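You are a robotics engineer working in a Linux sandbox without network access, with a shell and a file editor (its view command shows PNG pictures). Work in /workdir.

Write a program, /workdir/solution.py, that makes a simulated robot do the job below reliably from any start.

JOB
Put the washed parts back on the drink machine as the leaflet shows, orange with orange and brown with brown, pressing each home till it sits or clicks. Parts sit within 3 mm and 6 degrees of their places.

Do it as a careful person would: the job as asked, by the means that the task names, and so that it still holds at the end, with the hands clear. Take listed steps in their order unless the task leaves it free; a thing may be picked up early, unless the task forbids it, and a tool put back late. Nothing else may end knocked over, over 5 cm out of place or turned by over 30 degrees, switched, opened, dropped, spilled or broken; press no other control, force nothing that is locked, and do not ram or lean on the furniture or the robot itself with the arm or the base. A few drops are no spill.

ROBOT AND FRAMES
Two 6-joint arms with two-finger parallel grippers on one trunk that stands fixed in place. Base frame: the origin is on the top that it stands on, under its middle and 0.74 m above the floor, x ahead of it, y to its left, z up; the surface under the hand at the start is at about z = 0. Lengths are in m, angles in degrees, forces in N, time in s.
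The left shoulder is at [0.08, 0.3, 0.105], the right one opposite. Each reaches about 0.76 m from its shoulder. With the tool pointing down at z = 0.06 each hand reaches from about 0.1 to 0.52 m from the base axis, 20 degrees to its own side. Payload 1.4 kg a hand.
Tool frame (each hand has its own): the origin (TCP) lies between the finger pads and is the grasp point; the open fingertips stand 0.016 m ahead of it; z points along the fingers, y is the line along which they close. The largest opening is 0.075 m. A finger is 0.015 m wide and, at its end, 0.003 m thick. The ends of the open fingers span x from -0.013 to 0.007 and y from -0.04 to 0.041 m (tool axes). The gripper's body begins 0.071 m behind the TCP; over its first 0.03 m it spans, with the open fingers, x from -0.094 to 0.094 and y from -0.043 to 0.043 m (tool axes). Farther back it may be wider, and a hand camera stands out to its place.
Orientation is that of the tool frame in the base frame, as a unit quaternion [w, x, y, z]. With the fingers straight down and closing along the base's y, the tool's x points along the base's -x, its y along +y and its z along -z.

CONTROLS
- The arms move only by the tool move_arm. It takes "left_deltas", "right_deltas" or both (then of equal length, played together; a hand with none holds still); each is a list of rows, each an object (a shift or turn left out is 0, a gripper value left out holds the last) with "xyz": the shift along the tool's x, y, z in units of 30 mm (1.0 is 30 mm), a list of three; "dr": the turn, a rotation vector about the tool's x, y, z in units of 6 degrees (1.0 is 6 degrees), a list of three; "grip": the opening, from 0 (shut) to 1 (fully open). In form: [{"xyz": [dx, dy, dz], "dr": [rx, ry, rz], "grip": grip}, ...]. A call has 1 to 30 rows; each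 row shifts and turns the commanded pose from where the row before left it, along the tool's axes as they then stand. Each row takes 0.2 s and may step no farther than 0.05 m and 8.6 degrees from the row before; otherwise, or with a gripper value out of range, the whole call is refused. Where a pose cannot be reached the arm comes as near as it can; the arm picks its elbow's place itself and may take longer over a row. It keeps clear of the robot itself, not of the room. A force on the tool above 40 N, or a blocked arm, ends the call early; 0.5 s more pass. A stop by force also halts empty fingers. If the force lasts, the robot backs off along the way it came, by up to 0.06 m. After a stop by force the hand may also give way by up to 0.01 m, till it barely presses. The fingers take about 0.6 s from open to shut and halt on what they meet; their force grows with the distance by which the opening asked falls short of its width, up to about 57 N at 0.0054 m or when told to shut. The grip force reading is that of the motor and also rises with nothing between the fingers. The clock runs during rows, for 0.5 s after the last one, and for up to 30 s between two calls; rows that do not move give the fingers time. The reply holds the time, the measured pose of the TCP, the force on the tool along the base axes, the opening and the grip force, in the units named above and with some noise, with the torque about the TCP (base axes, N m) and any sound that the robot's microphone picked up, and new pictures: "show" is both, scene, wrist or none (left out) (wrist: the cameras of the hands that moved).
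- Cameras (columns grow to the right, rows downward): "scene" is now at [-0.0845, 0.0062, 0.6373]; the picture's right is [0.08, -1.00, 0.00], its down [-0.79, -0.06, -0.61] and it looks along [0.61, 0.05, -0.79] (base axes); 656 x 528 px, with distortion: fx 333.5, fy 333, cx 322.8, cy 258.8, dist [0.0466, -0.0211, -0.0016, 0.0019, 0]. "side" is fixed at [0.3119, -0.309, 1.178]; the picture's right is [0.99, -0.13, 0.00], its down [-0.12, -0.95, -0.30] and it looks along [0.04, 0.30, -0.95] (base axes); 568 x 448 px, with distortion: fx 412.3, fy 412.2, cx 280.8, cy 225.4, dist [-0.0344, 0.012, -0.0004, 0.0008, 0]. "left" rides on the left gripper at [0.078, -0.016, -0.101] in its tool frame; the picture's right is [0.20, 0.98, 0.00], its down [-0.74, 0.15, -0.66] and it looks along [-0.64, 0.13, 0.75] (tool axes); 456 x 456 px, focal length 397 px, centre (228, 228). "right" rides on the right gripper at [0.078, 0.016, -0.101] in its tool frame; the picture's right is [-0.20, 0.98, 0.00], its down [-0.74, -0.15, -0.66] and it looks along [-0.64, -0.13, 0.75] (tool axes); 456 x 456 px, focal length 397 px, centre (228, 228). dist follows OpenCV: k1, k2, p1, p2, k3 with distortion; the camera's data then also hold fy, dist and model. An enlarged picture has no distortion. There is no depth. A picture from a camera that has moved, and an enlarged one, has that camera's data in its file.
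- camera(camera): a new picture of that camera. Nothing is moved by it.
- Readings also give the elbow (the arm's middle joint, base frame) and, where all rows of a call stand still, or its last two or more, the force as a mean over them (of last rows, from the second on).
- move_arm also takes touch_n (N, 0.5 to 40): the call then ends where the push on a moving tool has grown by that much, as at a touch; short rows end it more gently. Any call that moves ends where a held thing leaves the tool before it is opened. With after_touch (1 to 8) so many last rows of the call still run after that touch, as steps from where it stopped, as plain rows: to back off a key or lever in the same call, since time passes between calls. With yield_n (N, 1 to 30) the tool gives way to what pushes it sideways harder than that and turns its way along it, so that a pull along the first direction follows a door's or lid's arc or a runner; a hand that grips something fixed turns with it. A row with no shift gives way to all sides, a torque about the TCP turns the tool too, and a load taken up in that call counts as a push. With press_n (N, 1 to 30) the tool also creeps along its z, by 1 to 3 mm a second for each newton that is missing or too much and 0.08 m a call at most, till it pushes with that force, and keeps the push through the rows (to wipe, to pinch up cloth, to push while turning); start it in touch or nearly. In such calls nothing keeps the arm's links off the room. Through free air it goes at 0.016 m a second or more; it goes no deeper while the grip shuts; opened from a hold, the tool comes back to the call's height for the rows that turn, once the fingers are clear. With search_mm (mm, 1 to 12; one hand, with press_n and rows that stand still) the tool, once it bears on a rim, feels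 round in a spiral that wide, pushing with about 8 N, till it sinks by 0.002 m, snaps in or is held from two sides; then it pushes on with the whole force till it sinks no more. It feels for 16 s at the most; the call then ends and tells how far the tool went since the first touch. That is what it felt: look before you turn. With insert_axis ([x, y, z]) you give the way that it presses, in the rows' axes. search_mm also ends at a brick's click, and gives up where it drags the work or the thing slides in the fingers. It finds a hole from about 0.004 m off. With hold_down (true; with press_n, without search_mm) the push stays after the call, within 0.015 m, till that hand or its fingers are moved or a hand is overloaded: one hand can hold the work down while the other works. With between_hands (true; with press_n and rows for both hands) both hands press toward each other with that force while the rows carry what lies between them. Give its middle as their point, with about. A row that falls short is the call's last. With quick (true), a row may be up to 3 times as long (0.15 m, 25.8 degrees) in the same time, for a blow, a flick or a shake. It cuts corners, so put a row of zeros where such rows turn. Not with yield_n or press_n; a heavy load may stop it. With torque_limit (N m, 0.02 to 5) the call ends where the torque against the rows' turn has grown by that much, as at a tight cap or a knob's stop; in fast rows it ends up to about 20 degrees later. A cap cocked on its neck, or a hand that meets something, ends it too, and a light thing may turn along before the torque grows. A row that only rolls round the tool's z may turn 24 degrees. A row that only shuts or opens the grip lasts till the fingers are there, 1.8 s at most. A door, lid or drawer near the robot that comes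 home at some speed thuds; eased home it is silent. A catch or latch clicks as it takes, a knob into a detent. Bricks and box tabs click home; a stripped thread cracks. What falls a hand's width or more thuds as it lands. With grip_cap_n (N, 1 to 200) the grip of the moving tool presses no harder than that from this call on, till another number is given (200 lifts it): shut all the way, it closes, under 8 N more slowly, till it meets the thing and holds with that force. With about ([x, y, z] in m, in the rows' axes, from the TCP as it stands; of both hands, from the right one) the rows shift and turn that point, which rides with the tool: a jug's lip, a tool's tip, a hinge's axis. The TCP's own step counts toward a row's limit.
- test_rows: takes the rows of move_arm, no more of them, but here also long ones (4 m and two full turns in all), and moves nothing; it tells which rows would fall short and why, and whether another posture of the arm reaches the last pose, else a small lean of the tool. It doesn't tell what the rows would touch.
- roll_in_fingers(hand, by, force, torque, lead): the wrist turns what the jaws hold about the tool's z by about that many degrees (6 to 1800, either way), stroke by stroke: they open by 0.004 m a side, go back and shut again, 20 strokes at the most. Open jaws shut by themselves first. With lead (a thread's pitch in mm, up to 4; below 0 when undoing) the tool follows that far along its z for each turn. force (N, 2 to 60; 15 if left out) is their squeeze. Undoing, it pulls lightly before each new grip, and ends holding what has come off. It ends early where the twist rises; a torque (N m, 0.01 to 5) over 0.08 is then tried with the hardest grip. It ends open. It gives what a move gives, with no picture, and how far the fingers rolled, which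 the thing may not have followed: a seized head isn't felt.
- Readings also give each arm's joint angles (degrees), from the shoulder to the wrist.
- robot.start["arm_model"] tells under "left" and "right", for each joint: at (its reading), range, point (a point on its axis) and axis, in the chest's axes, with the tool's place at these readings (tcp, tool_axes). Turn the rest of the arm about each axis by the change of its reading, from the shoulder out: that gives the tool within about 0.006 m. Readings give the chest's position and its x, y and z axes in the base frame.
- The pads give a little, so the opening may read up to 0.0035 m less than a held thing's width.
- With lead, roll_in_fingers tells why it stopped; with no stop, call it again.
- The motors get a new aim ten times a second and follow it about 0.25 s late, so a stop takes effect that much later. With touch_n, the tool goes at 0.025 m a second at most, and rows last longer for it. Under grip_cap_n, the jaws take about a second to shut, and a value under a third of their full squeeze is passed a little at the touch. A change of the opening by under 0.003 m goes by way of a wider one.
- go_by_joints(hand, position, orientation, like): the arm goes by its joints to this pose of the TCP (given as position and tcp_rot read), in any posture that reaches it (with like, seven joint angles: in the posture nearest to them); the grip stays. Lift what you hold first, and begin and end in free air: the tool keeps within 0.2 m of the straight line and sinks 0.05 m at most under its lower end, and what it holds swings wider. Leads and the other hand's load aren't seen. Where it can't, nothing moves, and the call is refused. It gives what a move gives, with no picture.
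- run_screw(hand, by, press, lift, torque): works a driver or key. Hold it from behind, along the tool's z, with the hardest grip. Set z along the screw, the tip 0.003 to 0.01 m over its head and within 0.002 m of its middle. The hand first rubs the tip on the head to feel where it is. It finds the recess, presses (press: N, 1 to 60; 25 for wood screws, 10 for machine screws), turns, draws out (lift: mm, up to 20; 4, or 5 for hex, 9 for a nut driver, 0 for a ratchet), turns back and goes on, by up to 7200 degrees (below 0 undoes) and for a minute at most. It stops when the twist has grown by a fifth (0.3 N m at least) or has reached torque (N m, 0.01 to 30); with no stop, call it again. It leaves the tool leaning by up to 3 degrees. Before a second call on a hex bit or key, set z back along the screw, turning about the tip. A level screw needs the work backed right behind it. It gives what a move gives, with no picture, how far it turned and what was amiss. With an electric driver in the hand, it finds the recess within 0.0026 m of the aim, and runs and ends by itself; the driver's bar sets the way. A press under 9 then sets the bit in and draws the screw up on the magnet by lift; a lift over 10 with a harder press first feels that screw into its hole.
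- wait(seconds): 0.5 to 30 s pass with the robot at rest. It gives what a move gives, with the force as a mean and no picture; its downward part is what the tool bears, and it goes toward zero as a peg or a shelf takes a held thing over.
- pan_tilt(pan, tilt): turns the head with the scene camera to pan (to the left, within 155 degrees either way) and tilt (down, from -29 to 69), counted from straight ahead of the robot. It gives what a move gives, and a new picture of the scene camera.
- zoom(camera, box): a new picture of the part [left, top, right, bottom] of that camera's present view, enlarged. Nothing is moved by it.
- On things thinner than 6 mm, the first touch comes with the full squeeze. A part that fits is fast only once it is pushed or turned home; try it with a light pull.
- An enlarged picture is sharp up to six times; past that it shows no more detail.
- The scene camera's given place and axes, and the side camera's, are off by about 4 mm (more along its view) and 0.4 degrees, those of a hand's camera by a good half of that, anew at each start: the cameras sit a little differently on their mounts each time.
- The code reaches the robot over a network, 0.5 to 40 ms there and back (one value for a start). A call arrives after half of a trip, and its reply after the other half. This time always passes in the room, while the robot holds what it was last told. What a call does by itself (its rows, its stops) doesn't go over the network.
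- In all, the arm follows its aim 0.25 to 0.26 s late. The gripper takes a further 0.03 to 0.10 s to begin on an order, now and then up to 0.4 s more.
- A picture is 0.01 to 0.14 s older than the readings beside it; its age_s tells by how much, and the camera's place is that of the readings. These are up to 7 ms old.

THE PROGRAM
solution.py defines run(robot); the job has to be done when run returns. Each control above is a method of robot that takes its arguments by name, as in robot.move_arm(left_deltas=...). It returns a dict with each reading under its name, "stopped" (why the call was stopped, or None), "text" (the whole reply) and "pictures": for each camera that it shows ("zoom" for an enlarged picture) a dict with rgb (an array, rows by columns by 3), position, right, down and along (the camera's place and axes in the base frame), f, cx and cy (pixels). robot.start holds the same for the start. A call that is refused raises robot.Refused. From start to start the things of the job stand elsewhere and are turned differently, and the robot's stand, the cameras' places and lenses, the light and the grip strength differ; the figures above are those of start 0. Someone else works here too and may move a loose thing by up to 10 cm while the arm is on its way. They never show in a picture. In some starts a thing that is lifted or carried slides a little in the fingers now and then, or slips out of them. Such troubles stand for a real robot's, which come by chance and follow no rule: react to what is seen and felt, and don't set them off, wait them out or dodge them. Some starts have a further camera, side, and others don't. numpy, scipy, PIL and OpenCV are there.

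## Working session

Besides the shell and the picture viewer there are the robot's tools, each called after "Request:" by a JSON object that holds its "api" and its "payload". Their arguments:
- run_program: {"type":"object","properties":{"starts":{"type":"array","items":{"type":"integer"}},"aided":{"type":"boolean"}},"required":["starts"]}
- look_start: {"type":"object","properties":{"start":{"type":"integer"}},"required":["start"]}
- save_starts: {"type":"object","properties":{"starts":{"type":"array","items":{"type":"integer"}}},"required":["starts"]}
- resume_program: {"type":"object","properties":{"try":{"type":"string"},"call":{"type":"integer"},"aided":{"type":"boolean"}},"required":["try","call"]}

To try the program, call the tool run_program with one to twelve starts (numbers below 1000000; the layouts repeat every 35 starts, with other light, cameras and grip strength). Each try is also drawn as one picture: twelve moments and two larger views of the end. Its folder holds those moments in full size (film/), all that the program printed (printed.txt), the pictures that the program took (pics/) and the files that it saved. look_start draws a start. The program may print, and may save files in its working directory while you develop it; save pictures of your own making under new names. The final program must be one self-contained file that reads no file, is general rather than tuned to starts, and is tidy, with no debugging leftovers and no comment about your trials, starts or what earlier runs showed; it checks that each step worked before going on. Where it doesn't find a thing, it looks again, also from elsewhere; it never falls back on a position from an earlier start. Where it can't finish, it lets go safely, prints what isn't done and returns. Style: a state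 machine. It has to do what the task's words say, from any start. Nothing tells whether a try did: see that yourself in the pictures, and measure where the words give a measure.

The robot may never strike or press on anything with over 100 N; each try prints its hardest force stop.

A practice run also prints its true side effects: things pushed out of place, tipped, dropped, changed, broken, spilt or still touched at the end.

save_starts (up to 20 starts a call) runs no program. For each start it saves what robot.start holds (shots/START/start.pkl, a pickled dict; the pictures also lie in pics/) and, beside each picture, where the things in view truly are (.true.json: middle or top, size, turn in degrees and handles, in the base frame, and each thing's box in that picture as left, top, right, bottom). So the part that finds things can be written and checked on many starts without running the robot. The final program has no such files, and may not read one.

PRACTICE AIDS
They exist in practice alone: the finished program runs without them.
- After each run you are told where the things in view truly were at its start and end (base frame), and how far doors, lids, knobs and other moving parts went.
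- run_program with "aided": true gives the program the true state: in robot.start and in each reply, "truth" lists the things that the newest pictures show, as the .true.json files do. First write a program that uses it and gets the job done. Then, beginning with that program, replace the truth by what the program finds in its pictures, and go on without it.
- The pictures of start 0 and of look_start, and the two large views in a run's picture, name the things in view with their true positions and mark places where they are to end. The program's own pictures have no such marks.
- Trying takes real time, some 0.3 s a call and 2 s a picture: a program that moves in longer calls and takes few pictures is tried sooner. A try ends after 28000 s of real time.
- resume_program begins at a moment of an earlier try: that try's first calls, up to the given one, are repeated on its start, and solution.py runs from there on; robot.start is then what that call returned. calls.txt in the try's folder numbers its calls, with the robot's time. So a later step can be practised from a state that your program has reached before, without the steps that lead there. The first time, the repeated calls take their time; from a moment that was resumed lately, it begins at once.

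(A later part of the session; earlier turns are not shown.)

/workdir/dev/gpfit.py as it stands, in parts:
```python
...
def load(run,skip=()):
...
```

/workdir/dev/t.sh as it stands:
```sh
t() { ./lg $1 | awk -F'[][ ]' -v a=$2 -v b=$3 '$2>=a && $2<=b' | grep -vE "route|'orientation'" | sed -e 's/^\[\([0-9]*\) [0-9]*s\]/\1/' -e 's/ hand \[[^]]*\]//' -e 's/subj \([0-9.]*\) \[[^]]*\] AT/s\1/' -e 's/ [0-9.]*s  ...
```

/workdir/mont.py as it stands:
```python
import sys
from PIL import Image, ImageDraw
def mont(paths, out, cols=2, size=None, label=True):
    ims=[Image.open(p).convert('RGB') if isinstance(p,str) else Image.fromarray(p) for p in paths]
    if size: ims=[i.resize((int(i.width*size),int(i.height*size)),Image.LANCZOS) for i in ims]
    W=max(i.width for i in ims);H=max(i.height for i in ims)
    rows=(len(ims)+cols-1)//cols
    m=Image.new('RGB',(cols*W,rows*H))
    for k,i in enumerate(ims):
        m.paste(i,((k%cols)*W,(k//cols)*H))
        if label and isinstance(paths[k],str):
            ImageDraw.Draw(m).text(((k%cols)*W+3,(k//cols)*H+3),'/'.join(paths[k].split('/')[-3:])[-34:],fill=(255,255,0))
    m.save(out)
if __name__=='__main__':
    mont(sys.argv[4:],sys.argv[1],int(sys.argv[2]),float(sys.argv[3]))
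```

Request:
{"api": "run_program", "payload": {"starts": [13,14,15,16,17,18,19,6], "aided": true}}

```text
start 13: the program ran to its end; ended at 553 s after 347 calls; force stops 0; side effects: none; picture: runs/025_start13/film.png
truly, at the start (base frame, m): mixing funnel middle [0.26, 0.188, 0.028], turned -90.0 degrees; steam trap middle [0.265, 0.105, 0.016], turned -90.0 degrees; auger middle [0.4, 0.125, 0.023], turned -90.0 degrees; mixing funnel middle [0.223, -0.362, 0.028], turned -82.0 degrees; steam trap middle [0.217, -0.279, 0.016], turned -82.0 degrees; auger middle [0.353, -0.28, 0.023], turned -82.0 degrees; drip pan middle [0.54, 0.19, 0.017], turned -90.0 degrees; drip grille middle [0.505, -0.355, 0.019], turned -82.0 degrees; front panel middle [0.373, -0.237, 0.036], turned 8.0 degrees; outlet nozzle middle [0.26, 0.255, 0.025], turned -90.0 degrees; orange canister middle [0.4, 0.198, 0.048], turned -90.0 degrees; powder chute middle [0.262, 0.328, 0.03], turned -90.0 degrees; canister lid middle [0.405, 0.295, 0.019], turned -90.0 degrees; outlet nozzle middle [0.233, -0.428, 0.025], turned -82.0 degrees; cocoa canister middle [0.364, -0.353, 0.048], turned -82.0 degrees; powder chute middle [0.245, -0.501, 0.03], turned -82.0 degrees
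truly, at the end (base frame, m): mixing funnel middle [0.26, 0.188, 0.028], turned -90.0 degrees; steam trap middle [0.265, 0.105, 0.016], turned -90.0 degrees; auger middle [0.365, -0.01, 0.195], turned -91.0 degrees; mixing funnel middle [0.223, -0.362, 0.028], turned -82.0 degrees; steam trap middle [0.217, -0.279, 0.016], turned -82.0 degrees; auger middle [0.365, -0.11, 0.196], turned -89.0 degrees; drip pan middle [0.54, 0.19, 0.017], turned -90.0 degrees; drip grille middle [0.505, -0.355, 0.019], turned -82.0 degrees; front panel middle [0.373, -0.237, 0.036], turned 8.0 degrees; outlet nozzle middle [0.26, 0.255, 0.025], turned -90.0 degrees; orange canister middle [0.375, -0.01, 0.212], turned -90.0 degrees; powder chute middle [0.262, 0.328, 0.03], turned -90.0 degrees; canister lid middle [0.39, -0.01, 0.258], turned -90.0 degrees; outlet nozzle middle [0.233, -0.428, 0.025], turned -82.0 degrees; cocoa canister middle [0.375, -0.11, 0.212], turned -90.0 degrees; powder chute middle [0.245, -0.501, 0.03], turned -82.0 degrees

start 14: the program ran to its end; ended at 580 s after 359 calls; force stops 0; side effects: none; picture: runs/025_start14/film.png
truly, at the start (base frame, m): mixing funnel middle [0.219, 0.306, 0.028], turned -92.0 degrees; steam trap middle [0.221, 0.223, 0.016], turned -92.0 degrees; auger middle [0.357, 0.238, 0.023], turned -92.0 degrees; mixing funnel middle [0.242, -0.212, 0.028], turned -90.0 degrees; steam trap middle [0.247, -0.129, 0.016], turned -90.0 degrees; auger middle [0.382, -0.148, 0.023], turned -90.0 degrees; drip pan middle [0.499, 0.298, 0.017], turned -92.0 degrees; drip grille middle [0.523, -0.242, 0.019], turned -90.0 degrees; front panel middle [0.407, -0.108, 0.036], turned 0.0 degrees; outlet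 nozzle middle [0.222, 0.373, 0.025], turned -92.0 degrees; orange canister middle [0.359, 0.311, 0.048], turned -92.0 degrees; powder chute middle [0.226, 0.446, 0.03], turned -92.0 degrees; canister lid middle [0.368, 0.408, 0.019], turned -92.0 degrees; outlet nozzle middle [0.243, -0.279, 0.025], turned -90.0 degrees; cocoa canister middle [0.382, -0.221, 0.048], turned -90.0 degrees; powder chute middle [0.245, -0.352, 0.03], turned -90.0 degrees
truly, at the end (base frame, m): mixing funnel middle [0.219, 0.306, 0.028], turned -92.0 degrees; steam trap middle [0.221, 0.223, 0.016], turned -92.0 degrees; auger middle [0.365, 0.09, 0.196], turned -91.0 degrees; mixing funnel middle [0.242, -0.212, 0.028], turned -90.0 degrees; steam trap middle [0.247, -0.129, 0.016], turned -90.0 degrees; auger middle [0.365, -0.01, 0.195], turned -90.0 degrees; drip pan middle [0.499, 0.298, 0.017], turned -92.0 degrees; drip grille middle [0.523, -0.242, 0.019], turned -90.0 degrees; front panel middle [0.407, -0.108, 0.036], turned 0.0 degrees; outlet nozzle middle [0.222, 0.373, 0.025], turned -92.0 degrees; orange canister middle [0.375, 0.09, 0.212], turned -90.0 degrees; powder chute middle [0.226, 0.446, 0.03], turned -92.0 degrees; canister lid middle [0.39, 0.09, 0.258], turned -90.0 degrees; outlet nozzle middle [0.243, -0.279, 0.025], turned -90.0 degrees; cocoa canister middle [0.375, -0.01, 0.212], turned -90.0 degrees; powder chute middle [0.245, -0.352, 0.03], turned -90.0 degrees

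start 15: the program ran to its end; ended at 552 s after 343 calls; force stops 0; side effects: none; picture: runs/025_start15/film.png
truly, at the start (base frame, m): mixing funnel middle [0.23, 0.305, 0.028], turned -92.0 degrees; steam trap middle [0.232, 0.222, 0.016], turned -92.0 degrees; auger middle [0.368, 0.238, 0.023], turned -92.0 degrees; mixing funnel middle [0.248, -0.238, 0.028], turned -89.0 degrees; steam trap middle [0.252, -0.155, 0.016], turned -89.0 degrees; auger middle [0.387, -0.173, 0.023], turned -89.0 degrees; drip pan middle [0.51, 0.299, 0.017], turned -92.0 degrees; drip grille middle [0.529, -0.266, 0.019], turned -89.0 degrees; front panel middle [0.412, -0.133, 0.036], turned 1.0 degrees; outlet nozzle middle [0.232, 0.372, 0.025], turned -92.0 degrees; orange canister middle [0.37, 0.312, 0.048], turned -92.0 degrees; powder chute middle [0.236, 0.445, 0.03], turned -92.0 degrees; canister lid middle [0.378, 0.408, 0.019], turned -92.0 degrees; outlet nozzle middle [0.249, -0.305, 0.025], turned -89.0 degrees; cocoa canister middle [0.389, -0.246, 0.048], turned -89.0 degrees; powder chute middle [0.252, -0.378, 0.03], turned -89.0 degrees
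truly, at the end (base frame, m): mixing funnel middle [0.23, 0.305, 0.028], turned -92.0 degrees; steam trap middle [0.232, 0.222, 0.016], turned -92.0 degrees; auger middle [0.365, 0.091, 0.195], turned -91.0 degrees; mixing funnel middle [0.248, -0.238, 0.028], turned -89.0 degrees; steam trap middle [0.252, -0.155, 0.016], turned -89.0 degrees; auger middle [0.363, -0.009, 0.195], turned -90.0 degrees; drip pan middle [0.51, 0.299, 0.017], turned -92.0 degrees; drip grille middle [0.529, -0.266, 0.019], turned -89.0 degrees; front panel middle [0.412, -0.133, 0.036], turned 1.0 degrees; outlet nozzle middle [0.232, 0.372, 0.025], turned -92.0 degrees; orange canister middle [0.375, 0.09, 0.212], turned -90.0 degrees; powder chute middle [0.236, 0.445, 0.03], turned -92.0 degrees; canister lid middle [0.389, 0.09, 0.258], turned -90.0 degrees; outlet nozzle middle [0.249, -0.305, 0.025], turned -89.0 degrees; cocoa canister middle [0.375, -0.01, 0.212], turned -90.0 degrees; powder chute middle [0.253, -0.378, 0.03], turned -89.0 degrees

start 16: the program ran to its end; ended at 548 s after 326 calls; force stops 0; side effects: none; picture: runs/025_start16/film.png
truly, at the start (base frame, m): mixing funnel middle [0.249, 0.296, 0.028], turned -91.0 degrees; steam trap middle [0.252, 0.213, 0.016], turned -91.0 degrees; auger middle [0.387, 0.23, 0.023], turned -91.0 degrees; mixing funnel middle [0.295, -0.223, 0.028], turned -94.0 degrees; steam trap middle [0.306, -0.141, 0.016], turned -94.0 degrees; auger middle [0.439, -0.171, 0.023], turned -94.0 degrees; drip pan middle [0.529, 0.291, 0.017], turned -91.0 degrees; drip grille middle [0.572, -0.276, 0.019], turned -94.0 degrees; front panel middle [0.467, -0.133, 0.036], turned -4.0 degrees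; outlet nozzle middle [0.25, 0.363, 0.025], turned -91.0 degrees; orange canister middle [0.389, 0.303, 0.048], turned -91.0 degrees; powder chute middle [0.254, 0.436, 0.03], turned -91.0 degrees; canister lid middle [0.396, 0.4, 0.019], turned -91.0 degrees; outlet nozzle middle [0.29, -0.29, 0.025], turned -94.0 degrees; cocoa canister middle [0.434, -0.244, 0.048], turned -94.0 degrees; powder chute middle [0.286, -0.363, 0.03], turned -94.0 degrees
truly, at the end (base frame, m): mixing funnel middle [0.249, 0.296, 0.028], turned -91.0 degrees; steam trap middle [0.252, 0.212, 0.016], turned -91.0 degrees; auger middle [0.365, 0.09, 0.195], turned -90.0 degrees; mixing funnel middle [0.295, -0.223, 0.028], turned -94.0 degrees; steam trap middle [0.306, -0.141, 0.016], turned -94.0 degrees; auger middle [0.365, -0.01, 0.196], turned -89.0 degrees; drip pan middle [0.529, 0.291, 0.017], turned -91.0 degrees; drip grille middle [0.572, -0.276, 0.019], turned -94.0 degrees; front panel middle [0.467, -0.133, 0.036], turned -4.0 degrees; outlet nozzle middle [0.25, 0.363, 0.025], turned -91.0 degrees; orange canister middle [0.375, 0.09, 0.212], turned -90.0 degrees; powder chute middle [0.254, 0.435, 0.03], turned -91.0 degrees; canister lid middle [0.39, 0.09, 0.258], turned -90.0 degrees; outlet nozzle middle [0.29, -0.29, 0.025], turned -94.0 degrees; cocoa canister middle [0.375, -0.01, 0.212], turned -90.0 degrees; powder chute middle [0.286, -0.363, 0.03], turned -94.0 degrees

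start 17: the program ran to its end; ended at 574 s after 365 calls; force stops 0; side effects: none; picture: runs/025_start17/film.png
truly, at the start (base frame, m): mixing funnel middle [0.286, 0.305, 0.028], turned -93.0 degrees; steam trap middle [0.287, 0.222, 0.016], turned -93.0 degrees; auger middle [0.423, 0.236, 0.023], turned -93.0 degrees; mixing funnel middle [0.267, -0.244, 0.028], turned -92.0 degrees; steam trap middle [0.275, -0.161, 0.016], turned -92.0 degrees; auger middle [0.409, -0.186, 0.023], turned -92.0 degrees; drip pan middle [0.566, 0.295, 0.017], turned -93.0 degrees; drip grille middle [0.546, -0.285, 0.019], turned -92.0 degrees; front panel middle [0.436, -0.146, 0.036], turned -2.0 degrees; outlet nozzle middle [0.289, 0.372, 0.025], turned -93.0 degrees; orange canister middle [0.426, 0.309, 0.048], turned -93.0 degrees; powder chute middle [0.294, 0.445, 0.03], turned -93.0 degrees; canister lid middle [0.436, 0.406, 0.019], turned -93.0 degrees; outlet nozzle middle [0.265, -0.311, 0.025], turned -92.0 degrees; cocoa canister middle [0.407, -0.259, 0.048], turned -92.0 degrees; powder chute middle [0.265, -0.384, 0.03], turned -92.0 degrees
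truly, at the end (base frame, m): mixing funnel middle [0.286, 0.305, 0.028], turned -93.0 degrees; steam trap middle [0.287, 0.222, 0.016], turned -93.0 degrees; auger middle [0.365, 0.09, 0.195], turned -90.0 degrees; mixing funnel middle [0.267, -0.244, 0.028], turned -92.0 degrees; steam trap middle [0.275, -0.161, 0.016], turned -92.0 degrees; auger middle [0.365, -0.01, 0.195], turned -89.0 degrees; drip pan middle [0.566, 0.295, 0.017], turned -93.0 degrees; drip grille middle [0.546, -0.285, 0.019], turned -92.0 degrees; front panel middle [0.436, -0.146, 0.036], turned -2.0 degrees; outlet nozzle middle [0.289, 0.372, 0.025], turned -93.0 degrees; orange canister middle [0.375, 0.09, 0.212], turned -90.0 degrees; powder chute middle [0.294, 0.445, 0.03], turned -93.0 degrees; canister lid middle [0.39, 0.09, 0.258], turned -90.0 degrees; outlet nozzle middle [0.265, -0.311, 0.025], turned -92.0 degrees; cocoa canister middle [0.375, -0.01, 0.212], turned -90.0 degrees; powder chute middle [0.265, -0.384, 0.03], turned -92.0 degrees

start 18: the program ran to its end; ended at 731 s after 476 calls; force stops 0; side effects: none; picture: runs/025_start18/film.png
truly, at the start (base frame, m): mixing funnel middle [0.248, 0.295, 0.028], turned -89.0 degrees; steam trap middle [0.254, 0.212, 0.016], turned -89.0 degrees; auger middle [0.389, 0.234, 0.023], turned -89.0 degrees; mixing funnel middle [0.218, -0.228, 0.028], turned -89.0 degrees; steam trap middle [0.221, -0.145, 0.016], turned -89.0 degrees; auger middle [0.357, -0.162, 0.023], turned -89.0 degrees; drip pan middle [0.528, 0.301, 0.017], turned -89.0 degrees; drip grille middle [0.499, -0.253, 0.019], turned -89.0 degrees; front panel middle [0.381, -0.121, 0.036], turned 1.0 degrees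; outlet nozzle middle [0.247, 0.362, 0.025], turned -89.0 degrees; orange canister middle [0.388, 0.307, 0.048], turned -89.0 degrees; powder chute middle [0.248, 0.435, 0.03], turned -89.0 degrees; canister lid middle [0.391, 0.404, 0.019], turned -89.0 degrees; outlet nozzle middle [0.22, -0.295, 0.025], turned -89.0 degrees; cocoa canister middle [0.358, -0.235, 0.048], turned -89.0 degrees; powder chute middle [0.224, -0.368, 0.03], turned -89.0 degrees
truly, at the end (base frame, m): mixing funnel middle [0.248, 0.295, 0.028], turned -89.0 degrees; steam trap middle [0.254, 0.212, 0.016], turned -89.0 degrees; auger middle [0.365, 0.09, 0.195], turned -91.0 degrees; mixing funnel middle [0.218, -0.228, 0.028], turned -89.0 degrees; steam trap middle [0.221, -0.145, 0.016], turned -89.0 degrees; auger middle [0.365, -0.01, 0.195], turned -89.0 degrees; drip pan middle [0.528, 0.301, 0.017], turned -89.0 degrees; drip grille middle [0.499, -0.253, 0.019], turned -89.0 degrees; front panel middle [0.381, -0.121, 0.036], turned 1.0 degrees; outlet nozzle middle [0.247, 0.362, 0.025], turned -89.0 degrees; orange canister middle [0.375, 0.09, 0.212], turned -90.0 degrees; powder chute middle [0.248, 0.435, 0.03], turned -89.0 degrees; canister lid middle [0.39, 0.09, 0.258], turned -90.0 degrees; outlet nozzle middle [0.22, -0.295, 0.025], turned -89.0 degrees; cocoa canister middle [0.375, -0.01, 0.212], turned -90.0 degrees; powder chute middle [0.223, -0.368, 0.03], turned -89.0 degrees

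start 19: the program ran to its end; ended at 511 s after 315 calls; force stops 0; side effects: none; picture: runs/025_start19/film.png
truly, at the start (base frame, m): mixing funnel middle [0.301, 0.296, 0.028], turned -90.0 degrees; steam trap middle [0.307, 0.213, 0.016], turned -90.0 degrees; auger middle [0.442, 0.234, 0.023], turned -90.0 degrees; mixing funnel middle [0.249, -0.235, 0.028], turned -91.0 degrees; steam trap middle [0.256, -0.152, 0.016], turned -91.0 degrees; auger middle [0.391, -0.175, 0.023], turned -91.0 degrees; drip pan middle [0.581, 0.3, 0.017], turned -90.0 degrees; drip grille middle [0.529, -0.273, 0.019], turned -91.0 degrees; front panel middle [0.417, -0.135, 0.036], turned -1.0 degrees; outlet nozzle middle [0.301, 0.363, 0.025], turned -90.0 degrees; orange canister middle [0.441, 0.307, 0.048], turned -90.0 degrees; powder chute middle [0.302, 0.436, 0.03], turned -90.0 degrees; canister lid middle [0.446, 0.404, 0.019], turned -90.0 degrees; outlet nozzle middle [0.248, -0.301, 0.025], turned -91.0 degrees; cocoa canister middle [0.389, -0.248, 0.048], turned -91.0 degrees; powder chute middle [0.248, -0.375, 0.03], turned -91.0 degrees
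truly, at the end (base frame, m): mixing funnel middle [0.301, 0.296, 0.028], turned -90.0 degrees; steam trap middle [0.307, 0.213, 0.016], turned -90.0 degrees; auger middle [0.365, 0.09, 0.196], turned -91.0 degrees; mixing funnel middle [0.249, -0.235, 0.028], turned -91.0 degrees; steam trap middle [0.256, -0.152, 0.016], turned -91.0 degrees; auger middle [0.365, -0.01, 0.195], turned -90.0 degrees; drip pan middle [0.581, 0.3, 0.017], turned -90.0 degrees; drip grille middle [0.529, -0.273, 0.019], turned -91.0 degrees; front panel middle [0.417, -0.135, 0.036], turned -1.0 degrees; outlet nozzle middle [0.301, 0.363, 0.025], turned -90.0 degrees; orange canister middle [0.375, 0.09, 0.212], turned -90.0 degrees; powder chute middle [0.302, 0.436, 0.03], turned -90.0 degrees; canister lid middle [0.39, 0.09, 0.258], turned -90.0 degrees; outlet nozzle middle [0.248, -0.302, 0.025], turned -91.0 degrees; cocoa canister middle [0.375, -0.01, 0.212], turned -90.0 degrees; powder chute middle [0.248, -0.375, 0.03], turned -91.0 degrees

start 6: the program ran to its end; ended at 603 s after 378 calls; force stops 0; side effects: none; picture: runs/025_start6/film.png
truly, at the start (base frame, m): mixing funnel middle [0.262, 0.3, 0.028], turned -91.0 degrees; steam trap middle [0.265, 0.217, 0.016], turned -91.0 degrees; auger middle [0.401, 0.234, 0.023], turned -91.0 degrees; mixing funnel middle [0.281, -0.23, 0.028], turned -94.0 degrees; steam trap middle [0.291, -0.148, 0.016], turned -94.0 degrees; auger middle [0.425, -0.176, 0.023], turned -94.0 degrees; drip pan middle [0.542, 0.296, 0.017], turned -91.0 degrees; drip grille middle [0.558, -0.28, 0.019], turned -94.0 degrees; front panel middle [0.452, -0.138, 0.036], turned -4.0 degrees; outlet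 nozzle middle [0.264, 0.367, 0.025], turned -91.0 degrees; orange canister middle [0.402, 0.307, 0.048], turned -91.0 degrees; powder chute middle [0.267, 0.44, 0.03], turned -91.0 degrees; canister lid middle [0.409, 0.404, 0.019], turned -91.0 degrees; outlet nozzle middle [0.277, -0.297, 0.025], turned -94.0 degrees; cocoa canister middle [0.42, -0.249, 0.048], turned -94.0 degrees; powder chute middle [0.274, -0.37, 0.03], turned -94.0 degrees
truly, at the end (base frame, m): mixing funnel middle [0.262, 0.3, 0.028], turned -91.0 degrees; steam trap middle [0.265, 0.217, 0.016], turned -91.0 degrees; auger middle [0.365, 0.09, 0.196], turned -89.0 degrees; mixing funnel middle [0.281, -0.23, 0.028], turned -94.0 degrees; steam trap middle [0.292, -0.147, 0.016], turned -94.0 degrees; auger middle [0.365, -0.01, 0.195], turned -89.0 degrees; drip pan middle [0.542, 0.296, 0.017], turned -91.0 degrees; drip grille middle [0.558, -0.28, 0.019], turned -94.0 degrees; front panel middle [0.453, -0.138, 0.036], turned -4.0 degrees; outlet nozzle middle [0.264, 0.367, 0.025], turned -91.0 degrees; orange canister middle [0.375, 0.09, 0.212], turned -90.0 degrees; powder chute middle [0.267, 0.44, 0.03], turned -91.0 degrees; canister lid middle [0.39, 0.09, 0.258], turned -90.0 degrees; outlet nozzle middle [0.277, -0.296, 0.025], turned -94.0 degrees; cocoa canister middle [0.375, -0.01, 0.212], turned -90.0 degrees; powder chute middle [0.274, -0.369, 0.03], turned -94.0 degrees
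```

```bash
cd /workdir; python3 dev/stat.py 025 2>&1 | cut -c1-220 | head -70
```

```text
025_start13 553s Lcan@0 Pcaeaep*r | Rcan@78 =*r | Laug@113 =rS^[x]S^[x]S^ | Raug@208 =rS^ | Llid@267 PD=*r | Rlid@314 =*r
025_start14 580s Lcan@0 =*r | Rcan@49 =*r | Laug@80 Pc^aeprS^[x]S^ | Raug@161 P[DROP]?=rS^[x]S^ | Llid@249 P[x]?P^caeaep*r | Rlid@309 PD=*r
025_start15 551s Lcan@0 =*r | Rcan@48 =*r[x]Pp[x]pr | Laug@127 =rS^[x]S<pop>^ | Raug@210 =rS^ | Llid@261 Pca*ep*r | Rlid@293 PD=*r
025_start16 548s Lcan@0 =*r | Rcan@49 =*r | Laug@87 =^rS^[x]S^ | Raug@170 P^ca^eprS^ | Llid@229 P[x]?P^caep*r | Rlid@276 PDP^caep*r
025_start17 574s Lcan@0 =*r | Rcan@48 =*r | Laug@86 =^rS^[x]S^[x]S^ | Raug@192 Pca^eprS^[x]S^ | Llid@271 =*r | Rlid@315 PD=*r
025_start18 731s Lcan@0 =*r | Rcan@48 =*r | Laug@86 P^caeprS^[x]S | Raug@170 Pca^e^aea^^ea^^e[x]aea^ea^ea^e^[x]a^eprS^ | Llid@388 =*r | Rlid@426 PD=*r
025_start19 511s Lcan@0 =*r | Rcan@49 =*r | Laug@80 P^c^aeprS^[x]S^ | Raug@161 =rS^ | Llid@220 =*r | Rlid@251 PD=*r
025_start6 602s Lcan@0 =*r | Rcan@48 =*r | Laug@79 P^caeprS^ | Raug@134 Pc^aeprS^[x]S^[x]S^[x]S^[x]S^ | Llid@285 P[x]?=*r | Rlid@327 PD=*r
```

```bash
cd /workdir && . dev/t.sh; t 025_start17 108 195 190 | grep -v "^[0-9]* *[lr] [0-9]* t"; echo; t 025_start18 170 260 190
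```

```text
113 l+ 0.74 s0.59 [-141.6 -3 -1.6 -0.1 1.9 -0.8] T [-141 -3 0] -91,1 ERR [-0.3 0.4 -2.1] 
117 l+ 0.74 s0.53 [-139.6 -1.3 0.9 -0.1 -1 -0.3] T [-139 -1 2] -90,2 ERR [-0.3 0.1 -0.6] 
117 == enter left auger
121 l+ 0.74 s0.61 [-131.1 1.4 -2.3 0.4 1.3 -0.1] T [-131 2 0] -90,1 ERR [0.3 -0.2 -2.8] 
121 == press left auger
127 shifted left auger True 0.62 [-0.1 0.3 0.2 0.1 -0.1 0.2] NOW [349 88 195 0 0 0] T [-20 1 2] -90,2 ERR [1 0.5 -1.8]
127 l+ 0.74 s0.63 [-19.3 1.2 -0.3 -0.4 -0.3 0.7] T [-20 1 2] -90,2 ERR [1 0.6 -1.8] 
127 == release left auger
129 == shove left auger
133 l+ 0.73 s0.65 [-19 0.9 -0.3 -0.4 -0.1 0.3] T [-20 0 0] -90,0 ERR [1.3 1.4 0.2] 
140 == check left auger
143 shifted left auger True 0.37 [-6.1 0.5 -0.2 0 -0.1 -0.2] NOW [362 87 195 0 0 0] T [-8 0 0] -91,0 ERR [1.6 1 0.3]
143 l+ 0.74 s0.64 [-6.7 0.9 0 0 -0.2 0 ] T [-8 0 0] -91,0 ERR [1.7 1.3 0.5] 
145 l 0.72
147 r 0.68
150 l+ 0.75 s0.59 [-6.9 1 -0.1 0 -0.2 0.4] T [-8 0 0] -91,0 ERR [1.4 1.4 0.4] 
150 TROUBLE (it does not sit in its place) [check]
151 == recover left auger
153 == shove left auger
157 l+ 0.72 s0.62 [-7 1.1 -0.1 0 -0.3 0.3] T [-8 0 0] -91,0 ERR [1.4 1.5 0.4] 
164 == check left auger
167 shifted left auger True 0.50 [-2.7 0.5 0 0 -0.1 -0.3] NOW [364 87 195 0 0 0] T [-5 1 0] -90,20 ERR [0.3 -0.1 0.4]
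167 l+ 0.75 s0.66 [-5 0.3 -0.1 0 -0.3 -0.6] T [-5 1 0] -90,20 ERR [0.4 -0.3 0.4] 
169 l 0.7
172 r 0.69
175 l+ 0.75 s0.57 [-4.9 0.1 0 0 -0.2 -0.7] T [-5 1 0] -90,20 ERR [0.4 -0.5 0.5] 
175 TROUBLE (it does not sit in its place) [check]
176 == recover left auger
178 == shove left auger
182 l+ 0.73 s0.60 [-4.9 0 0.1 0 -0.2 -0.5] T [-5 1 0] -90,20 ERR [0.4 -0.5 0.6] 
189 == check left auger
192 shifted left auger True 0.50 [0.2 0.5 -0.2 0 -0.1 -0.2] NOW [369 87 195 0 0 0] T [-1 0 0] -90,27 ERR [1.3 0.9 0.2]
192 l+ 0.75 s0.58 [-0.1 0.5 -0.2 0 -0.2 -0.3] T [-1 0 0] -90,27 ERR [1.3 0.9 0.3] 
192 == plan right auger
192 == pick right auger grasp right 4.4 [-69 -3 12 3 164 22] False
195 r 0.72 subj 0.53 [-0.3 -0.9 0 0 0 -0.9] T [43 -176 -172] -92,0 ERR [-0.5 -1.9 0 ] 

170 l+ 0.73 s0.57 [0 0.1 0 0 0 0 ] T [-1 -1 0] -91,4 ERR [1.1 0.7 0.5] 
170 == plan right auger
170 == pick right auger grasp right 4.8 [-69 -3 12 3 164 22] False
173 r 0.64 subj 0.55 [-0.3 -0.4 0 0 0 -0.5] T [-9 -152 -172] -89,0 ERR [-0.8 -0.9 0 ] 
176 r 0.66 subj 0.49 [-0.1 0.9 0.2 -0.1 -0.1 0.4] T [-9 -152 -172] -89,0 ERR [-1.1 0.1 0.2] 
176 == lift right auger
178 r 0.67 s0.44 [-13.3 -152.7 -141.8 -0.3 0.9 1.2] T [-13 -153 -142] -89,1 ERR [-0.3 0.2 0.7] 
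178 == carry right auger
180 l 0.62
184 r+ 0.67 s0.50 [-153.8 -1.7 -3.9 -1.1 0.4 -0.1] T [-154 -2 -4] -90,1 ERR [0.2 0.3 -0.4] 
184 == align right auger
189 r+ 0.66 s0.48 [-140.1 -0.7 -0.5 0 0.6 0.1] T [-140 -1 0] -90,0 ERR [-0.1 0.3 0 ] 
196 r+ 0.66 s0.52 [-138.9 1.9 4.7 0.3 -2.7 -0.1] T [-138 2 2] -90,1 ERR [-0.9 -0.2 3.2] 
203 shifted right auger True 0.47 [0.2 0.6 4.3 -0.1 -3.9 0.5] NOW [225 -7 199 0 -4 1] T [-140 1 -4] -90,2 ERR [0.2 1.3 6.6]
203 r+ 0.66 s0.47 [-139.8 2.6 3 -0.1 -3.7 1.7] T [-140 1 -4] -90,2 ERR [0.2 1.5 6.5] 
203 == enter right auger
207 shifted right auger True 0.46 [-0.3 0.2 -6.8 0.3 6.3 0.3] NOW [228 -11 188 0 7 1] T [-136 -3 -8] -91,7 ERR [-0.5 1.7 0.2]
207 r+ 0.68 s0.53 [-136.2 -2 -6.6 0.2 6.2 0.2] T [-136 -3 -8] -91,7 ERR [-0.2 0.9 0.9] 
207 == align right auger
214 r+ 0.67 s0.47 [-139 0.9 1.1 -0.1 -0.9 0.4] T [-138 -1 0] -91,0 ERR [-1.1 1.9 1.6] 
221 r+ 0.67 s0.49 [-140 -0.9 -0.3 0.1 0.6 0.2] T [-140 -3 -2] -92,2 ERR [0 2 2.2] 
221 == enter right auger
225 r+ 0.67 s0.46 [-136.3 -1.9 -1.7 -0.4 0.6 0.7] T [-136 -5 -4] -92,1 ERR [-0.3 3.1 1.8] 
225 == align right auger
232 r+ 0.67 s0.44 [-138.7 -0.9 0 0 0.5 -0.3] T [-138 -3 -2] -93,1 ERR [-0.7 2.1 1.5] 
239 shifted right auger True 0.45 [0.5 -0.2 3.8 -0.1 -3.4 -0.2] NOW [224 -10 200 0 -5 -1] T [-141 -3 -2] -92,1 ERR [-0.3 2 6.7]
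239 r+ 0.66 s0.47 [-141.4 -1 4.1 -0.2 -4.8 -0.6] T [-141 -3 -2] -92,1 ERR [-0.4 1.9 6.7] 
246 shifted right auger True 0.49 [-0.2 0.1 -4 0.2 4 0.1] NOW [225 -12 191 0 4 0] T [-140 -5 -6] -92,5 ERR [0.1 2.3 1.7]
246 r+ 0.67 s0.54 [-139.9 -2.8 -5 0.2 3.9 -0.4] T [-140 -5 -6] -92,5 ERR [0.1 2.1 1.5] 
246 == enter right auger
250 r+ 0.66 s0.48 [-136.7 -1.1 -1.6 -0.6 0.7 0.8] T [-136 -3 -4] -91,2 ERR [-0.7 1.9 1.9] 
250 == align right auger
257 shifted right auger True 0.47 [0.5 1.1 4.4 0 -3.7 0.9] NOW [226 -8 198 0 -4 1] T [-139 -2 -4] -92,2 ERR [-0.2 3.6 6.8]
257 r+ 0.67 s0.49 [-139.3 2.2 2.5 -0.2 -4.2 1.6] T [-139 -2 -4] -92,2 ERR [-0.3 4.1 7 ] 
```

```bash
cd /workdir && . dev/t.sh; t 025_start15 72 130 190; echo; t 025_start14 161 200 190;  t 025_start14 249 275 190; t 025_start14 309 330 190
```

```text
75 r+ 0.72 s0.78 [-0.2 -0.1 11 0.2 0 0.2] T [0 0 11] -90,0 ERR [0 -0.3 0.2] 
75 == enter right canister
79 r+ 0.72 s0.78 [0.2 0.1 1 0.1 0 0 ] T [0 0 1] -90,0 ERR [0.3 0.1 0.2] 
79 == press right canister
80  r 12 t 136.9 F [2.3, 3.6, -1.8] w 55.5/53 heard: snap
81 == release right canister
82  r 2 t 139.6 F [-0.6, -0.2, 0.1] w 74.6/0 right hand out of reach, approached as far as the arm can: row 1 (row 1: the arm cant take that pose from this posture; short by 0.0 m and 3.0 de
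82 TROUBLE (the pose is out of reach) [release, let_go, grip, call]
83 == recover right canister
86 == plan right canister
86 == pick right canister grasp right 2.0 [3 0 72 0 125 0] False
88 r 0.78 s0.63 [-0.8 0.3 -0.6 0.3 0.6 -0.3] T [0 0 0] -90,0 ERR [-0.2 0.2 -0.4] 
91 r 0.83 s0.76 [-0.7 0.1 -0.6 0.1 0.6 -0.1] T [0 0 0] -90,0 ERR [-0.1 0.1 -0.4] 
94 l 0.67
97 r+ 0.71 s0.79 [-0.1 0 -0.3 0 0.5 -0.1] T [0 0 0] -90,0 ERR [0.4 0 -0.1] 
97 == press right canister
102 r+ 0.72 s0.79 [-0.2 0 -0.2 -0.1 0.5 -0.2] T [0 0 0] -90,0 ERR [0.2 0.1 0 ] 
107 r+ 0.72 s0.79 [0 -0.1 -0.3 0 0.5 -0.1] T [0 0 0] -90,0 ERR [0.6 -0.1 -0.1] 
107 TROUBLE (it does not go all the way in) [press]
108 == recover right canister
111 r+ 0.72 s0.79 [-0.1 0 -0.3 0 0.5 -0.2] T [0 0 0] -90,0 ERR [0.5 0 -0.1] 
111 == press right canister
117 r+ 0.71 s0.79 [-0.2 0 -0.3 0 0.5 -0.1] T [0 0 0] -90,0 ERR [0.3 0 -0.1] 
122 r+ 0.71 s0.79 [-0.2 0 -0.3 0 0.5 -0.1] T [0 0 0] -90,0 ERR [0.3 0 -0.1] 
122 == release right canister
124 == check right canister
127 r+ 0.73 s0.78 [0 -0.2 -0.4 -0.1 0.5 -0.1] T [0 0 0] -90,0 ERR [0.5 -0.1 -0.2] 
127 == plan left auger
127 == pick left auger grasp left 3.6 [-70 3 11 -5 149 -20] False
130 l 0.6 subj 0.61 [-0.8 -0.7 0 0 0 -0.5] T [2 148 -172] -92,0 ERR [-1.2 0.3 0 ] 

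161 shifted left auger True 0.49 [0.2 0.4 -0.1 0 0 -0.2] NOW [364 92 195 0 0 0] T [-1 0 0] -91,12 ERR [1.2 0.9 -0.7]
161 l+ 0.74 s0.59 [0 0.4 -0.2 0 0 -0.4] T [-1 0 0] -91,12 ERR [1.1 0.9 -0.7] 
161 == plan right auger
161 == pick right auger grasp right 4.8 [-69 -3 12 3 164 22] False
164 r 0.68 subj 0.55 [-0.1 -0.8 0 0 0 -0.8] T [16 -138 -172] -90,0 ERR [-0.9 -2.2 0 ] 
167 r 0.7 subj 0.56 [0 1.2 0.3 -0.1 -0.1 0.6] T [16 -138 -172] -90,0 ERR [-0.4 0 0.3] 
167 == lift right auger
168  r 6 t 256.3 F [0.3, 0.5, 0.1] w 0.2/44 stopped in row 6 (right hand): the held thing left the tool; the commanded pose is now the measured one
168 TROUBLE (stopped in row 6 (right hand): the held thing left the tool; the commanded pose is now the measured one) [lift, glide, travel, send, call]
169 == recover right auger
171 == search right auger
175 found 0.61 like 0.96 [389 -318 7 0 0 1]
175 search right lid True 0.00 [1.3 -0.8 -0.9 0 0 0.2] NOW [389 -318 7 0 0 1] T [-22 418 -238] -92,0 ERR [20.8 -727.2 -1.8]
176 found 0.65 like 0.84 [381 -148 23 0 0 1]
176 search right auger True 0.00 [0.8 1.2 -0.3 0 0 0.6] NOW [381 -148 23 0 0 1] T [15 -138 -172] -90,14 ERR [1 -1 -0.3]
176 == plan right auger
176 == pick right auger grasp right 4.9 [-69 -3 12 3 164 22] False
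178 r 0.69 subj 0.65 [0 -0.4 -1.2 0 0 0.1] T [15 -138 -172] -90,14 ERR [1 -1.4 -1.5] 
181 r 0.71 subj 0.53 [-0.1 0.7 0.5 -0.1 -0.1 0.4] T [16 -138 -172] -89,13 ERR [-0.1 -0.8 -1 ] 
181 == lift right auger
183 r 0.69 s0.51 [11 -140.4 -143.8 -0.3 0.7 0.6] T [10 -140 -144] -89,13 ERR [0.9 -0.6 -0.3] 
183 == carry right auger
185 l 0.63
189 r+ 0.7 s0.47 [-152.8 -7.4 -5.8 -2 0.7 0.2] T [-153 -7 -6] -90,12 ERR [0.4 -0.2 -0.3] 
189 == align right auger
195 r+ 0.69 s0.47 [-139.4 -0.5 0.2 0.3 0.3 -0.7] T [-139 0 0] -90,14 ERR [-0.2 -0.4 0.7] 
199 r+ 0.69 s0.47 [-140.5 0.2 0.5 0 -0.2 0.2] T [-140 1 0] -89,14 ERR [-0.3 -0.7 0 ] 
199 == enter right auger
249 shifted right auger True 0.52 [0.2 -0.5 -0.1 0 -0.1 0.2] NOW [365 -9 195 0 0 0] T [-1 0 0] -89,26 ERR [1.3 -0.7 0.4]
249 r+ 0.73 s0.67 [0.3 -0.7 -0.2 0 -0.1 0.3] T [-1 0 0] -89,26 ERR [1.4 -0.8 0.3] 
249 == plan left lid
249 == pick left lid grasp left 4.0 [-7 0 29 0 140 0] False
252 l 0.76 subj 0.27 [-1.7 0.9 0 0 0 -0.3] T [-22 318 -238] -92,0 ERR [-3.1 1.8 -0.9] 
252 TROUBLE (it is not where it was) [pick]
253 == recover left lid
256 == search left lid
260 found 0.58 like 0.94 [363 409 10 0 0 -2]
260 search left lid True 0.00 [0.1 -0.9 1.6 0 0 -0.5] NOW [363 409 10 0 0 -2] T [-22 318 -238] -92,0 ERR [-1.6 0.1 0.7]
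260 == plan left lid
260 == pick left lid grasp left 3.7 [-7 0 29 0 140 0] False
262 l 0.75 subj 0.37 [-4.3 0.3 -0.1 0 0 0.2] T [-22 318 -238] -92,0 ERR [-5.5 0.7 0.6] 
265 l 0.7 subj 0.49 [-0.2 0 0.1 -0.2 0 0.2] T [-22 318 -238] -92,0 ERR [-5.4 0.7 0.6] 
265 == lift left lid
267 shifted left lid True 0.54 [2.2 0 -0.5 1.3 -0.3 0 ] NOW [358 409 39 -1 0 -2] T [-24 317 -209] -92,1 ERR [-5 1.2 0.6]
267 l 0.78 subj 0.69 [2.7 -0.1 -0.6 0 -0.4 -0.3] T [-24 317 -209] -92,1 ERR [-3.3 0.8 0.8] 
267 == carry left lid
269 r 0.68
273 l+ 0.73 s0.63 [-1.7 -1.8 16.7 0.9 0.6 -0.1] T [-2 -2 17] -90,1 ERR [0.4 0.5 0 ] 
273 == align left lid
309 l+ 0.73 s0.68 [0.2 0 0.1 0.4 0.3 -0.1] T [0 0 1] -90,0 ERR [0.2 0.4 -0.6] 
309 == plan right lid
309 == pick right lid grasp right 6.6 [-6 0 30 0 155 0] [100 90 0 0 0 120]
311 r 0.66 subj 0.71 [-1.9 0.9 1.5 0 0 0 ] T [0 100 1] -90,0 ERR [-2.9 -408.1 -239.3] 
314 r 0.7 subj 0.69 [-0.1 -0.2 0 0 0 0 ] T [0 100 1] -90,0 ERR [-2.9 -408.2 -239.3] 
314 == lift right lid
316 r 0.62 subj 0.76 [0.4 0 0.1 0 0.1 -0.1] T [0 100 1] -90,0 ERR [-4.7 -408.3 -208.5] 
316 == set_down right lid
320 r 0.69 subj 0.78 [0.1 0 -0.1 0.1 0 0 ] T [0 100 1] -90,0 ERR [-288.4 -4.4 -234.9] 
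323 r 0.73 subj 0.77 [0 0 0 0 0 0] T [0 100 1] -90,0 ERR [-287.6 -0.6 -245.4] 
325 == plan right lid
325 == pick right lid grasp right 2.4 [-7 0 28 0 130 0] False
327 r 0.61 subj 0.56 [-0.1 0.3 0 0 0 0 ] T [0 100 1] -90,0 ERR [-287.8 -0.8 -247.9] 
330 r 0.68 subj 0.64 [0 -0.6 0 0 0 0 ] T [0 100 1] -90,0 ERR [-287.3 -0.6 -247.9] 
330 == lift right lid
```

```bash
cd /workdir && python3 mont.py /tmp/m1.png 1 0.85 runs/025_start18/v203.jpg runs/025_start18/v239.jpg && python3 mont.py /tmp/m2.png 3 0.8 runs/025_start14/v252.jpg runs/025_start14/v262.jpg runs/025_start14/v265.jpg && python3 - <<'E'
import pickle
D=pickle.load(open('runs/025_start15/calls.pkl','rb'))
for n,kw,r in D['calls']:
    if r.get('n') in (80,81,82,84,85): print(r['n'],n,r['right_joint angles'],[l for l in r['text'].split('\n') if 'reach' in l])
E
. dev/t.sh; t 025_start15 178 210 190;  t 025_start15 275 293 190
```

```text
80 move_arm [52.6, 14.5, 0.0, 68.6, 61.5, 127.6, 37.8] []
81 move_arm [52.5, 14.5, 0.0, 68.6, 61.5, 127.6, 37.8] []
82 move_arm [52.5, 14.6, 0.0, 68.6, 61.5, 127.6, 37.7] ["right hand out of reach, approached as far as the arm can: row 1 (row 1: the arm can't take that pose from this posture; short by 0.0 m and 3.0 degrees)"]
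84 move_arm [52.5, 14.6, 0.0, 68.6, 61.5, 127.6, 37.7] []
85 go_by_joints [52.5, 14.6, 0.0, 68.6, 61.5, 127.6, 37.7] []
183 == check left auger
186 shifted left auger True 0.41 [-6.1 0.6 -0.1 0 0 -0.2] NOW [362 86 195 0 0 -1] T [-8 0 0] -91,0 ERR [1.5 1.1 0.4]
186 l+ 0.74 s0.65 [-6.7 0.9 0 0 -0.1 -0.1] T [-8 0 0] -91,0 ERR [1.5 1.4 0.5] 
188 l 0.7
190 r 0.7
193 l+ 0.74 s0.59 [-6.8 1 -0.1 0 -0.1 0.3] T [-8 0 0] -91,0 ERR [1.4 1.5 0.4] 
193 TROUBLE (it does not sit in its place) [check]
194 == recover left auger
196 == shove left auger
200 l+ 0.73 s0.60 [-6.9 1.1 -0.1 0 -0.1 0.3] T [-8 0 0] -91,0 ERR [1.3 1.6 0.4] 
203  l 30 t 314.2 F [-7.1, -0.6, -3.7] w 0.1/40 heard: pop
207 == check left auger
210 shifted left auger True 0.48 [0.2 0.4 -0.2 0 0 -0.2] NOW [369 86 195 0 0 -1] T [0 1 0] -91,20 ERR [0.3 -0.1 0.3]
210 l+ 0.74 s0.64 [0.2 0.4 0 0 -0.2 -0.5] T [0 1 0] -91,20 ERR [0.4 -0.2 0.5] 
210 == plan right auger
210 == pick right auger grasp right 4.5 [-69 -3 12 3 164 22] False
275  l 8 t 424.1 F [0.0, -0.3, 0.1] w 12.7/53 heard: snap
281 l+ 0.73 s0.61 [0.6 0.6 7.8 0 0.2 0.1] T [0 1 8] -90,1 ERR [0.7 0 0.1] 
281 == enter left lid
286 l+ 0.73 s0.65 [-0.3 -0.1 1.6 -0.2 0.4 -0.2] T [-1 0 2] -91,1 ERR [0.8 0.3 -0.1] 
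286 == press left lid
287  l 12 t 442.4 F [5.2, -3.5, 4.2] w 12.7/53 heard: snap
288 == release left lid
290 == check left lid
293 l+ 0.74 s0.69 [0.1 -0.1 -0.2 -0.1 0.2 -0.1] T [-1 0 1] -90,0 ERR [1.2 0.3 -0.9] 
293 == plan right lid
293 == pick right lid grasp right 6.4 [-5 0 30 0 160 0] [120 90 0 0 0 120]
```

View /tmp/m1.png

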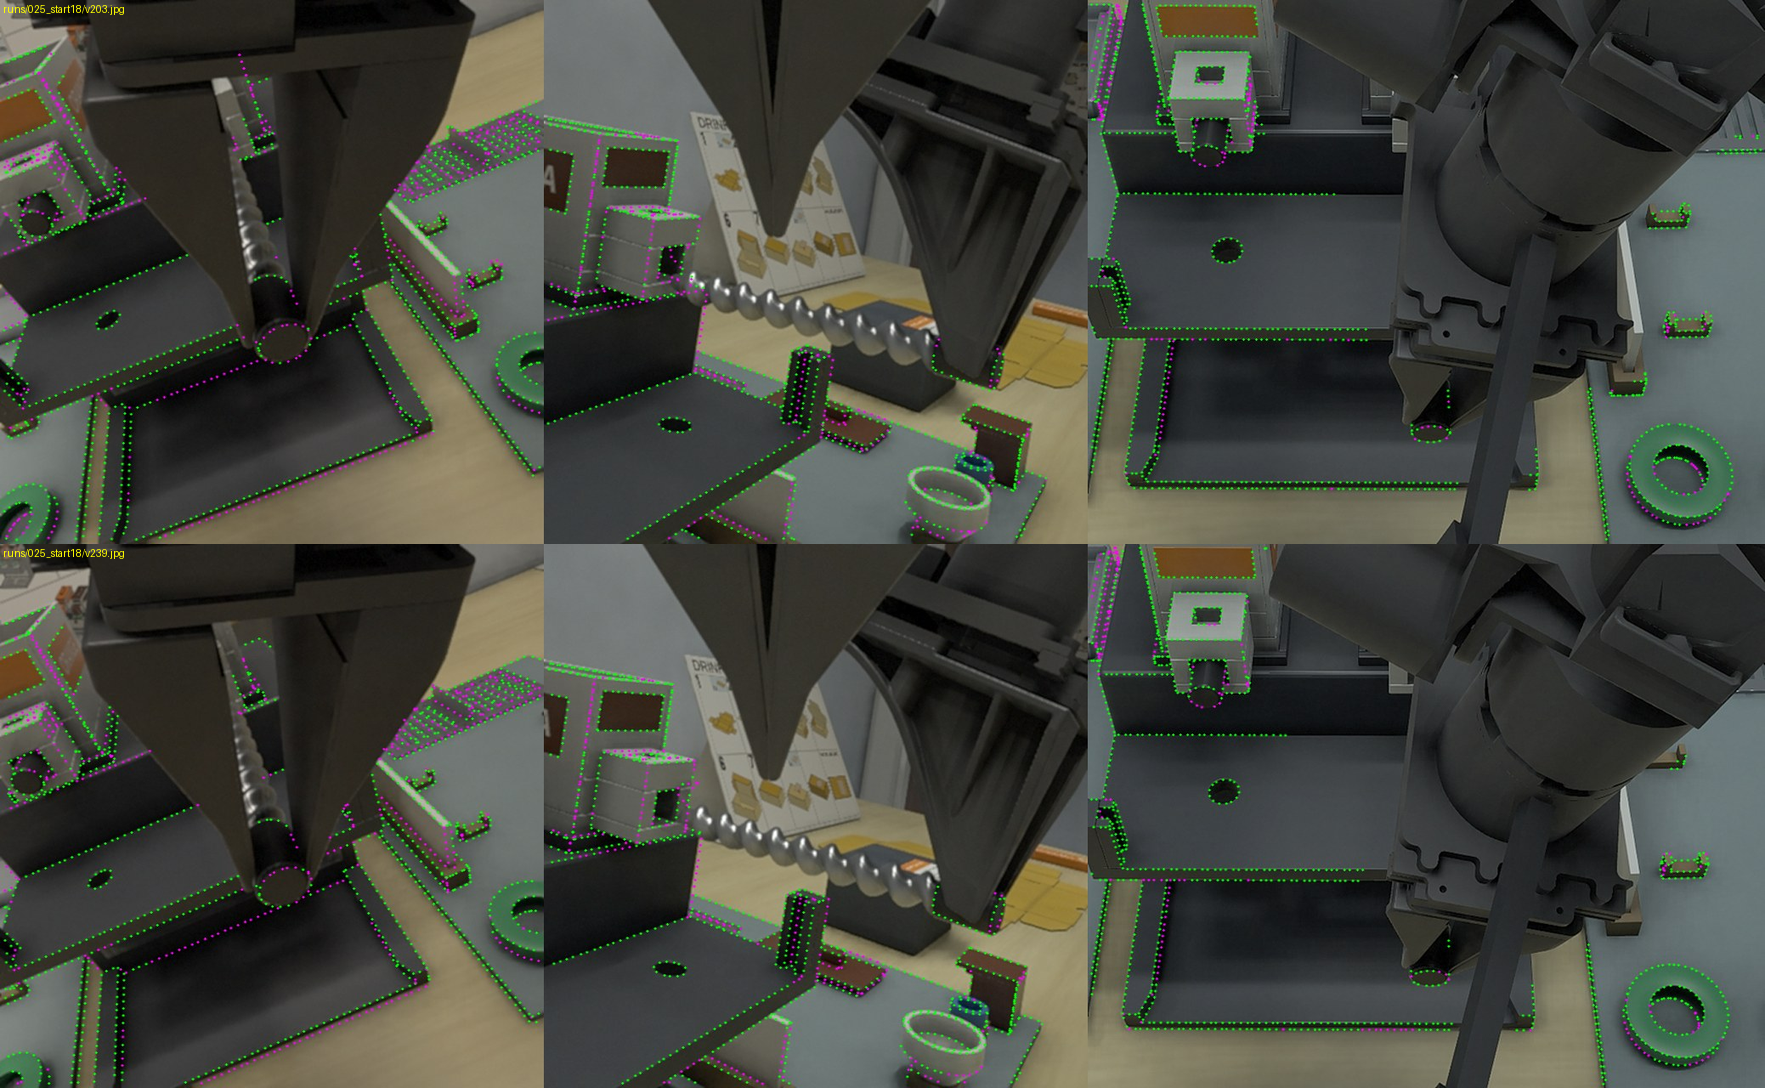

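View /tmp/m2.png

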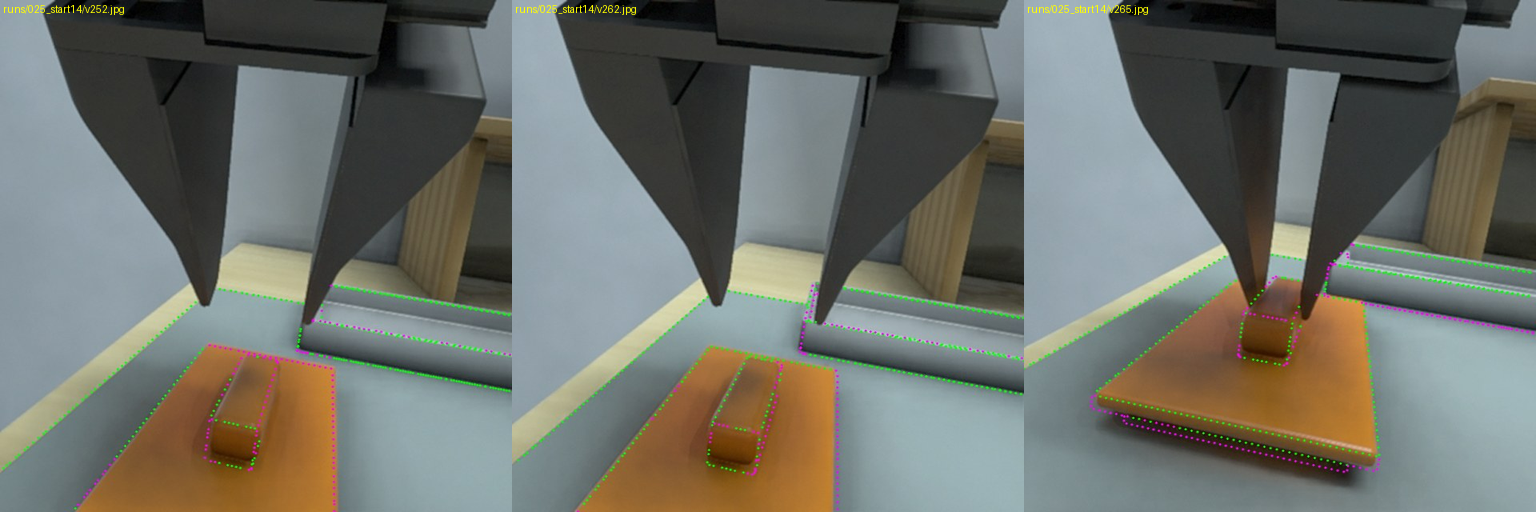

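```bash
cd /workdir && python3 - <<'E'
import cv2,numpy as np,glob
print(sorted(glob.glob('runs/025_start18/p20[0-3]*'))+sorted(glob.glob('runs/025_start18/p17[0-9]*')))
a=cv2.imread('runs/025_start18/p202zoom.png')[::-1,::-1]
a=cv2.resize(a[190:330,90:400],None,fx=5,fy=5,interpolation=cv2.INTER_CUBIC)
b=cv2.imread('runs/025_start14/p176zoom.png');print(b.shape)
b=cv2.resize(b[140:390,230:430],None,fx=2.8,fy=2.8,interpolation=cv2.INTER_CUBIC)
cv2.imwrite('/tmp/m1.png',np.hstack([a,b]))
E
```

```text
['runs/025_start18/p201right.png', 'runs/025_start18/p202zoom.png', 'runs/025_start18/p203zoom.png', 'runs/025_start18/p170zoom.png', 'runs/025_start18/p173right.png', 'runs/025_start18/p176right.png', 'runs/025_start18/p178right.png']
(527, 656, 3)
```

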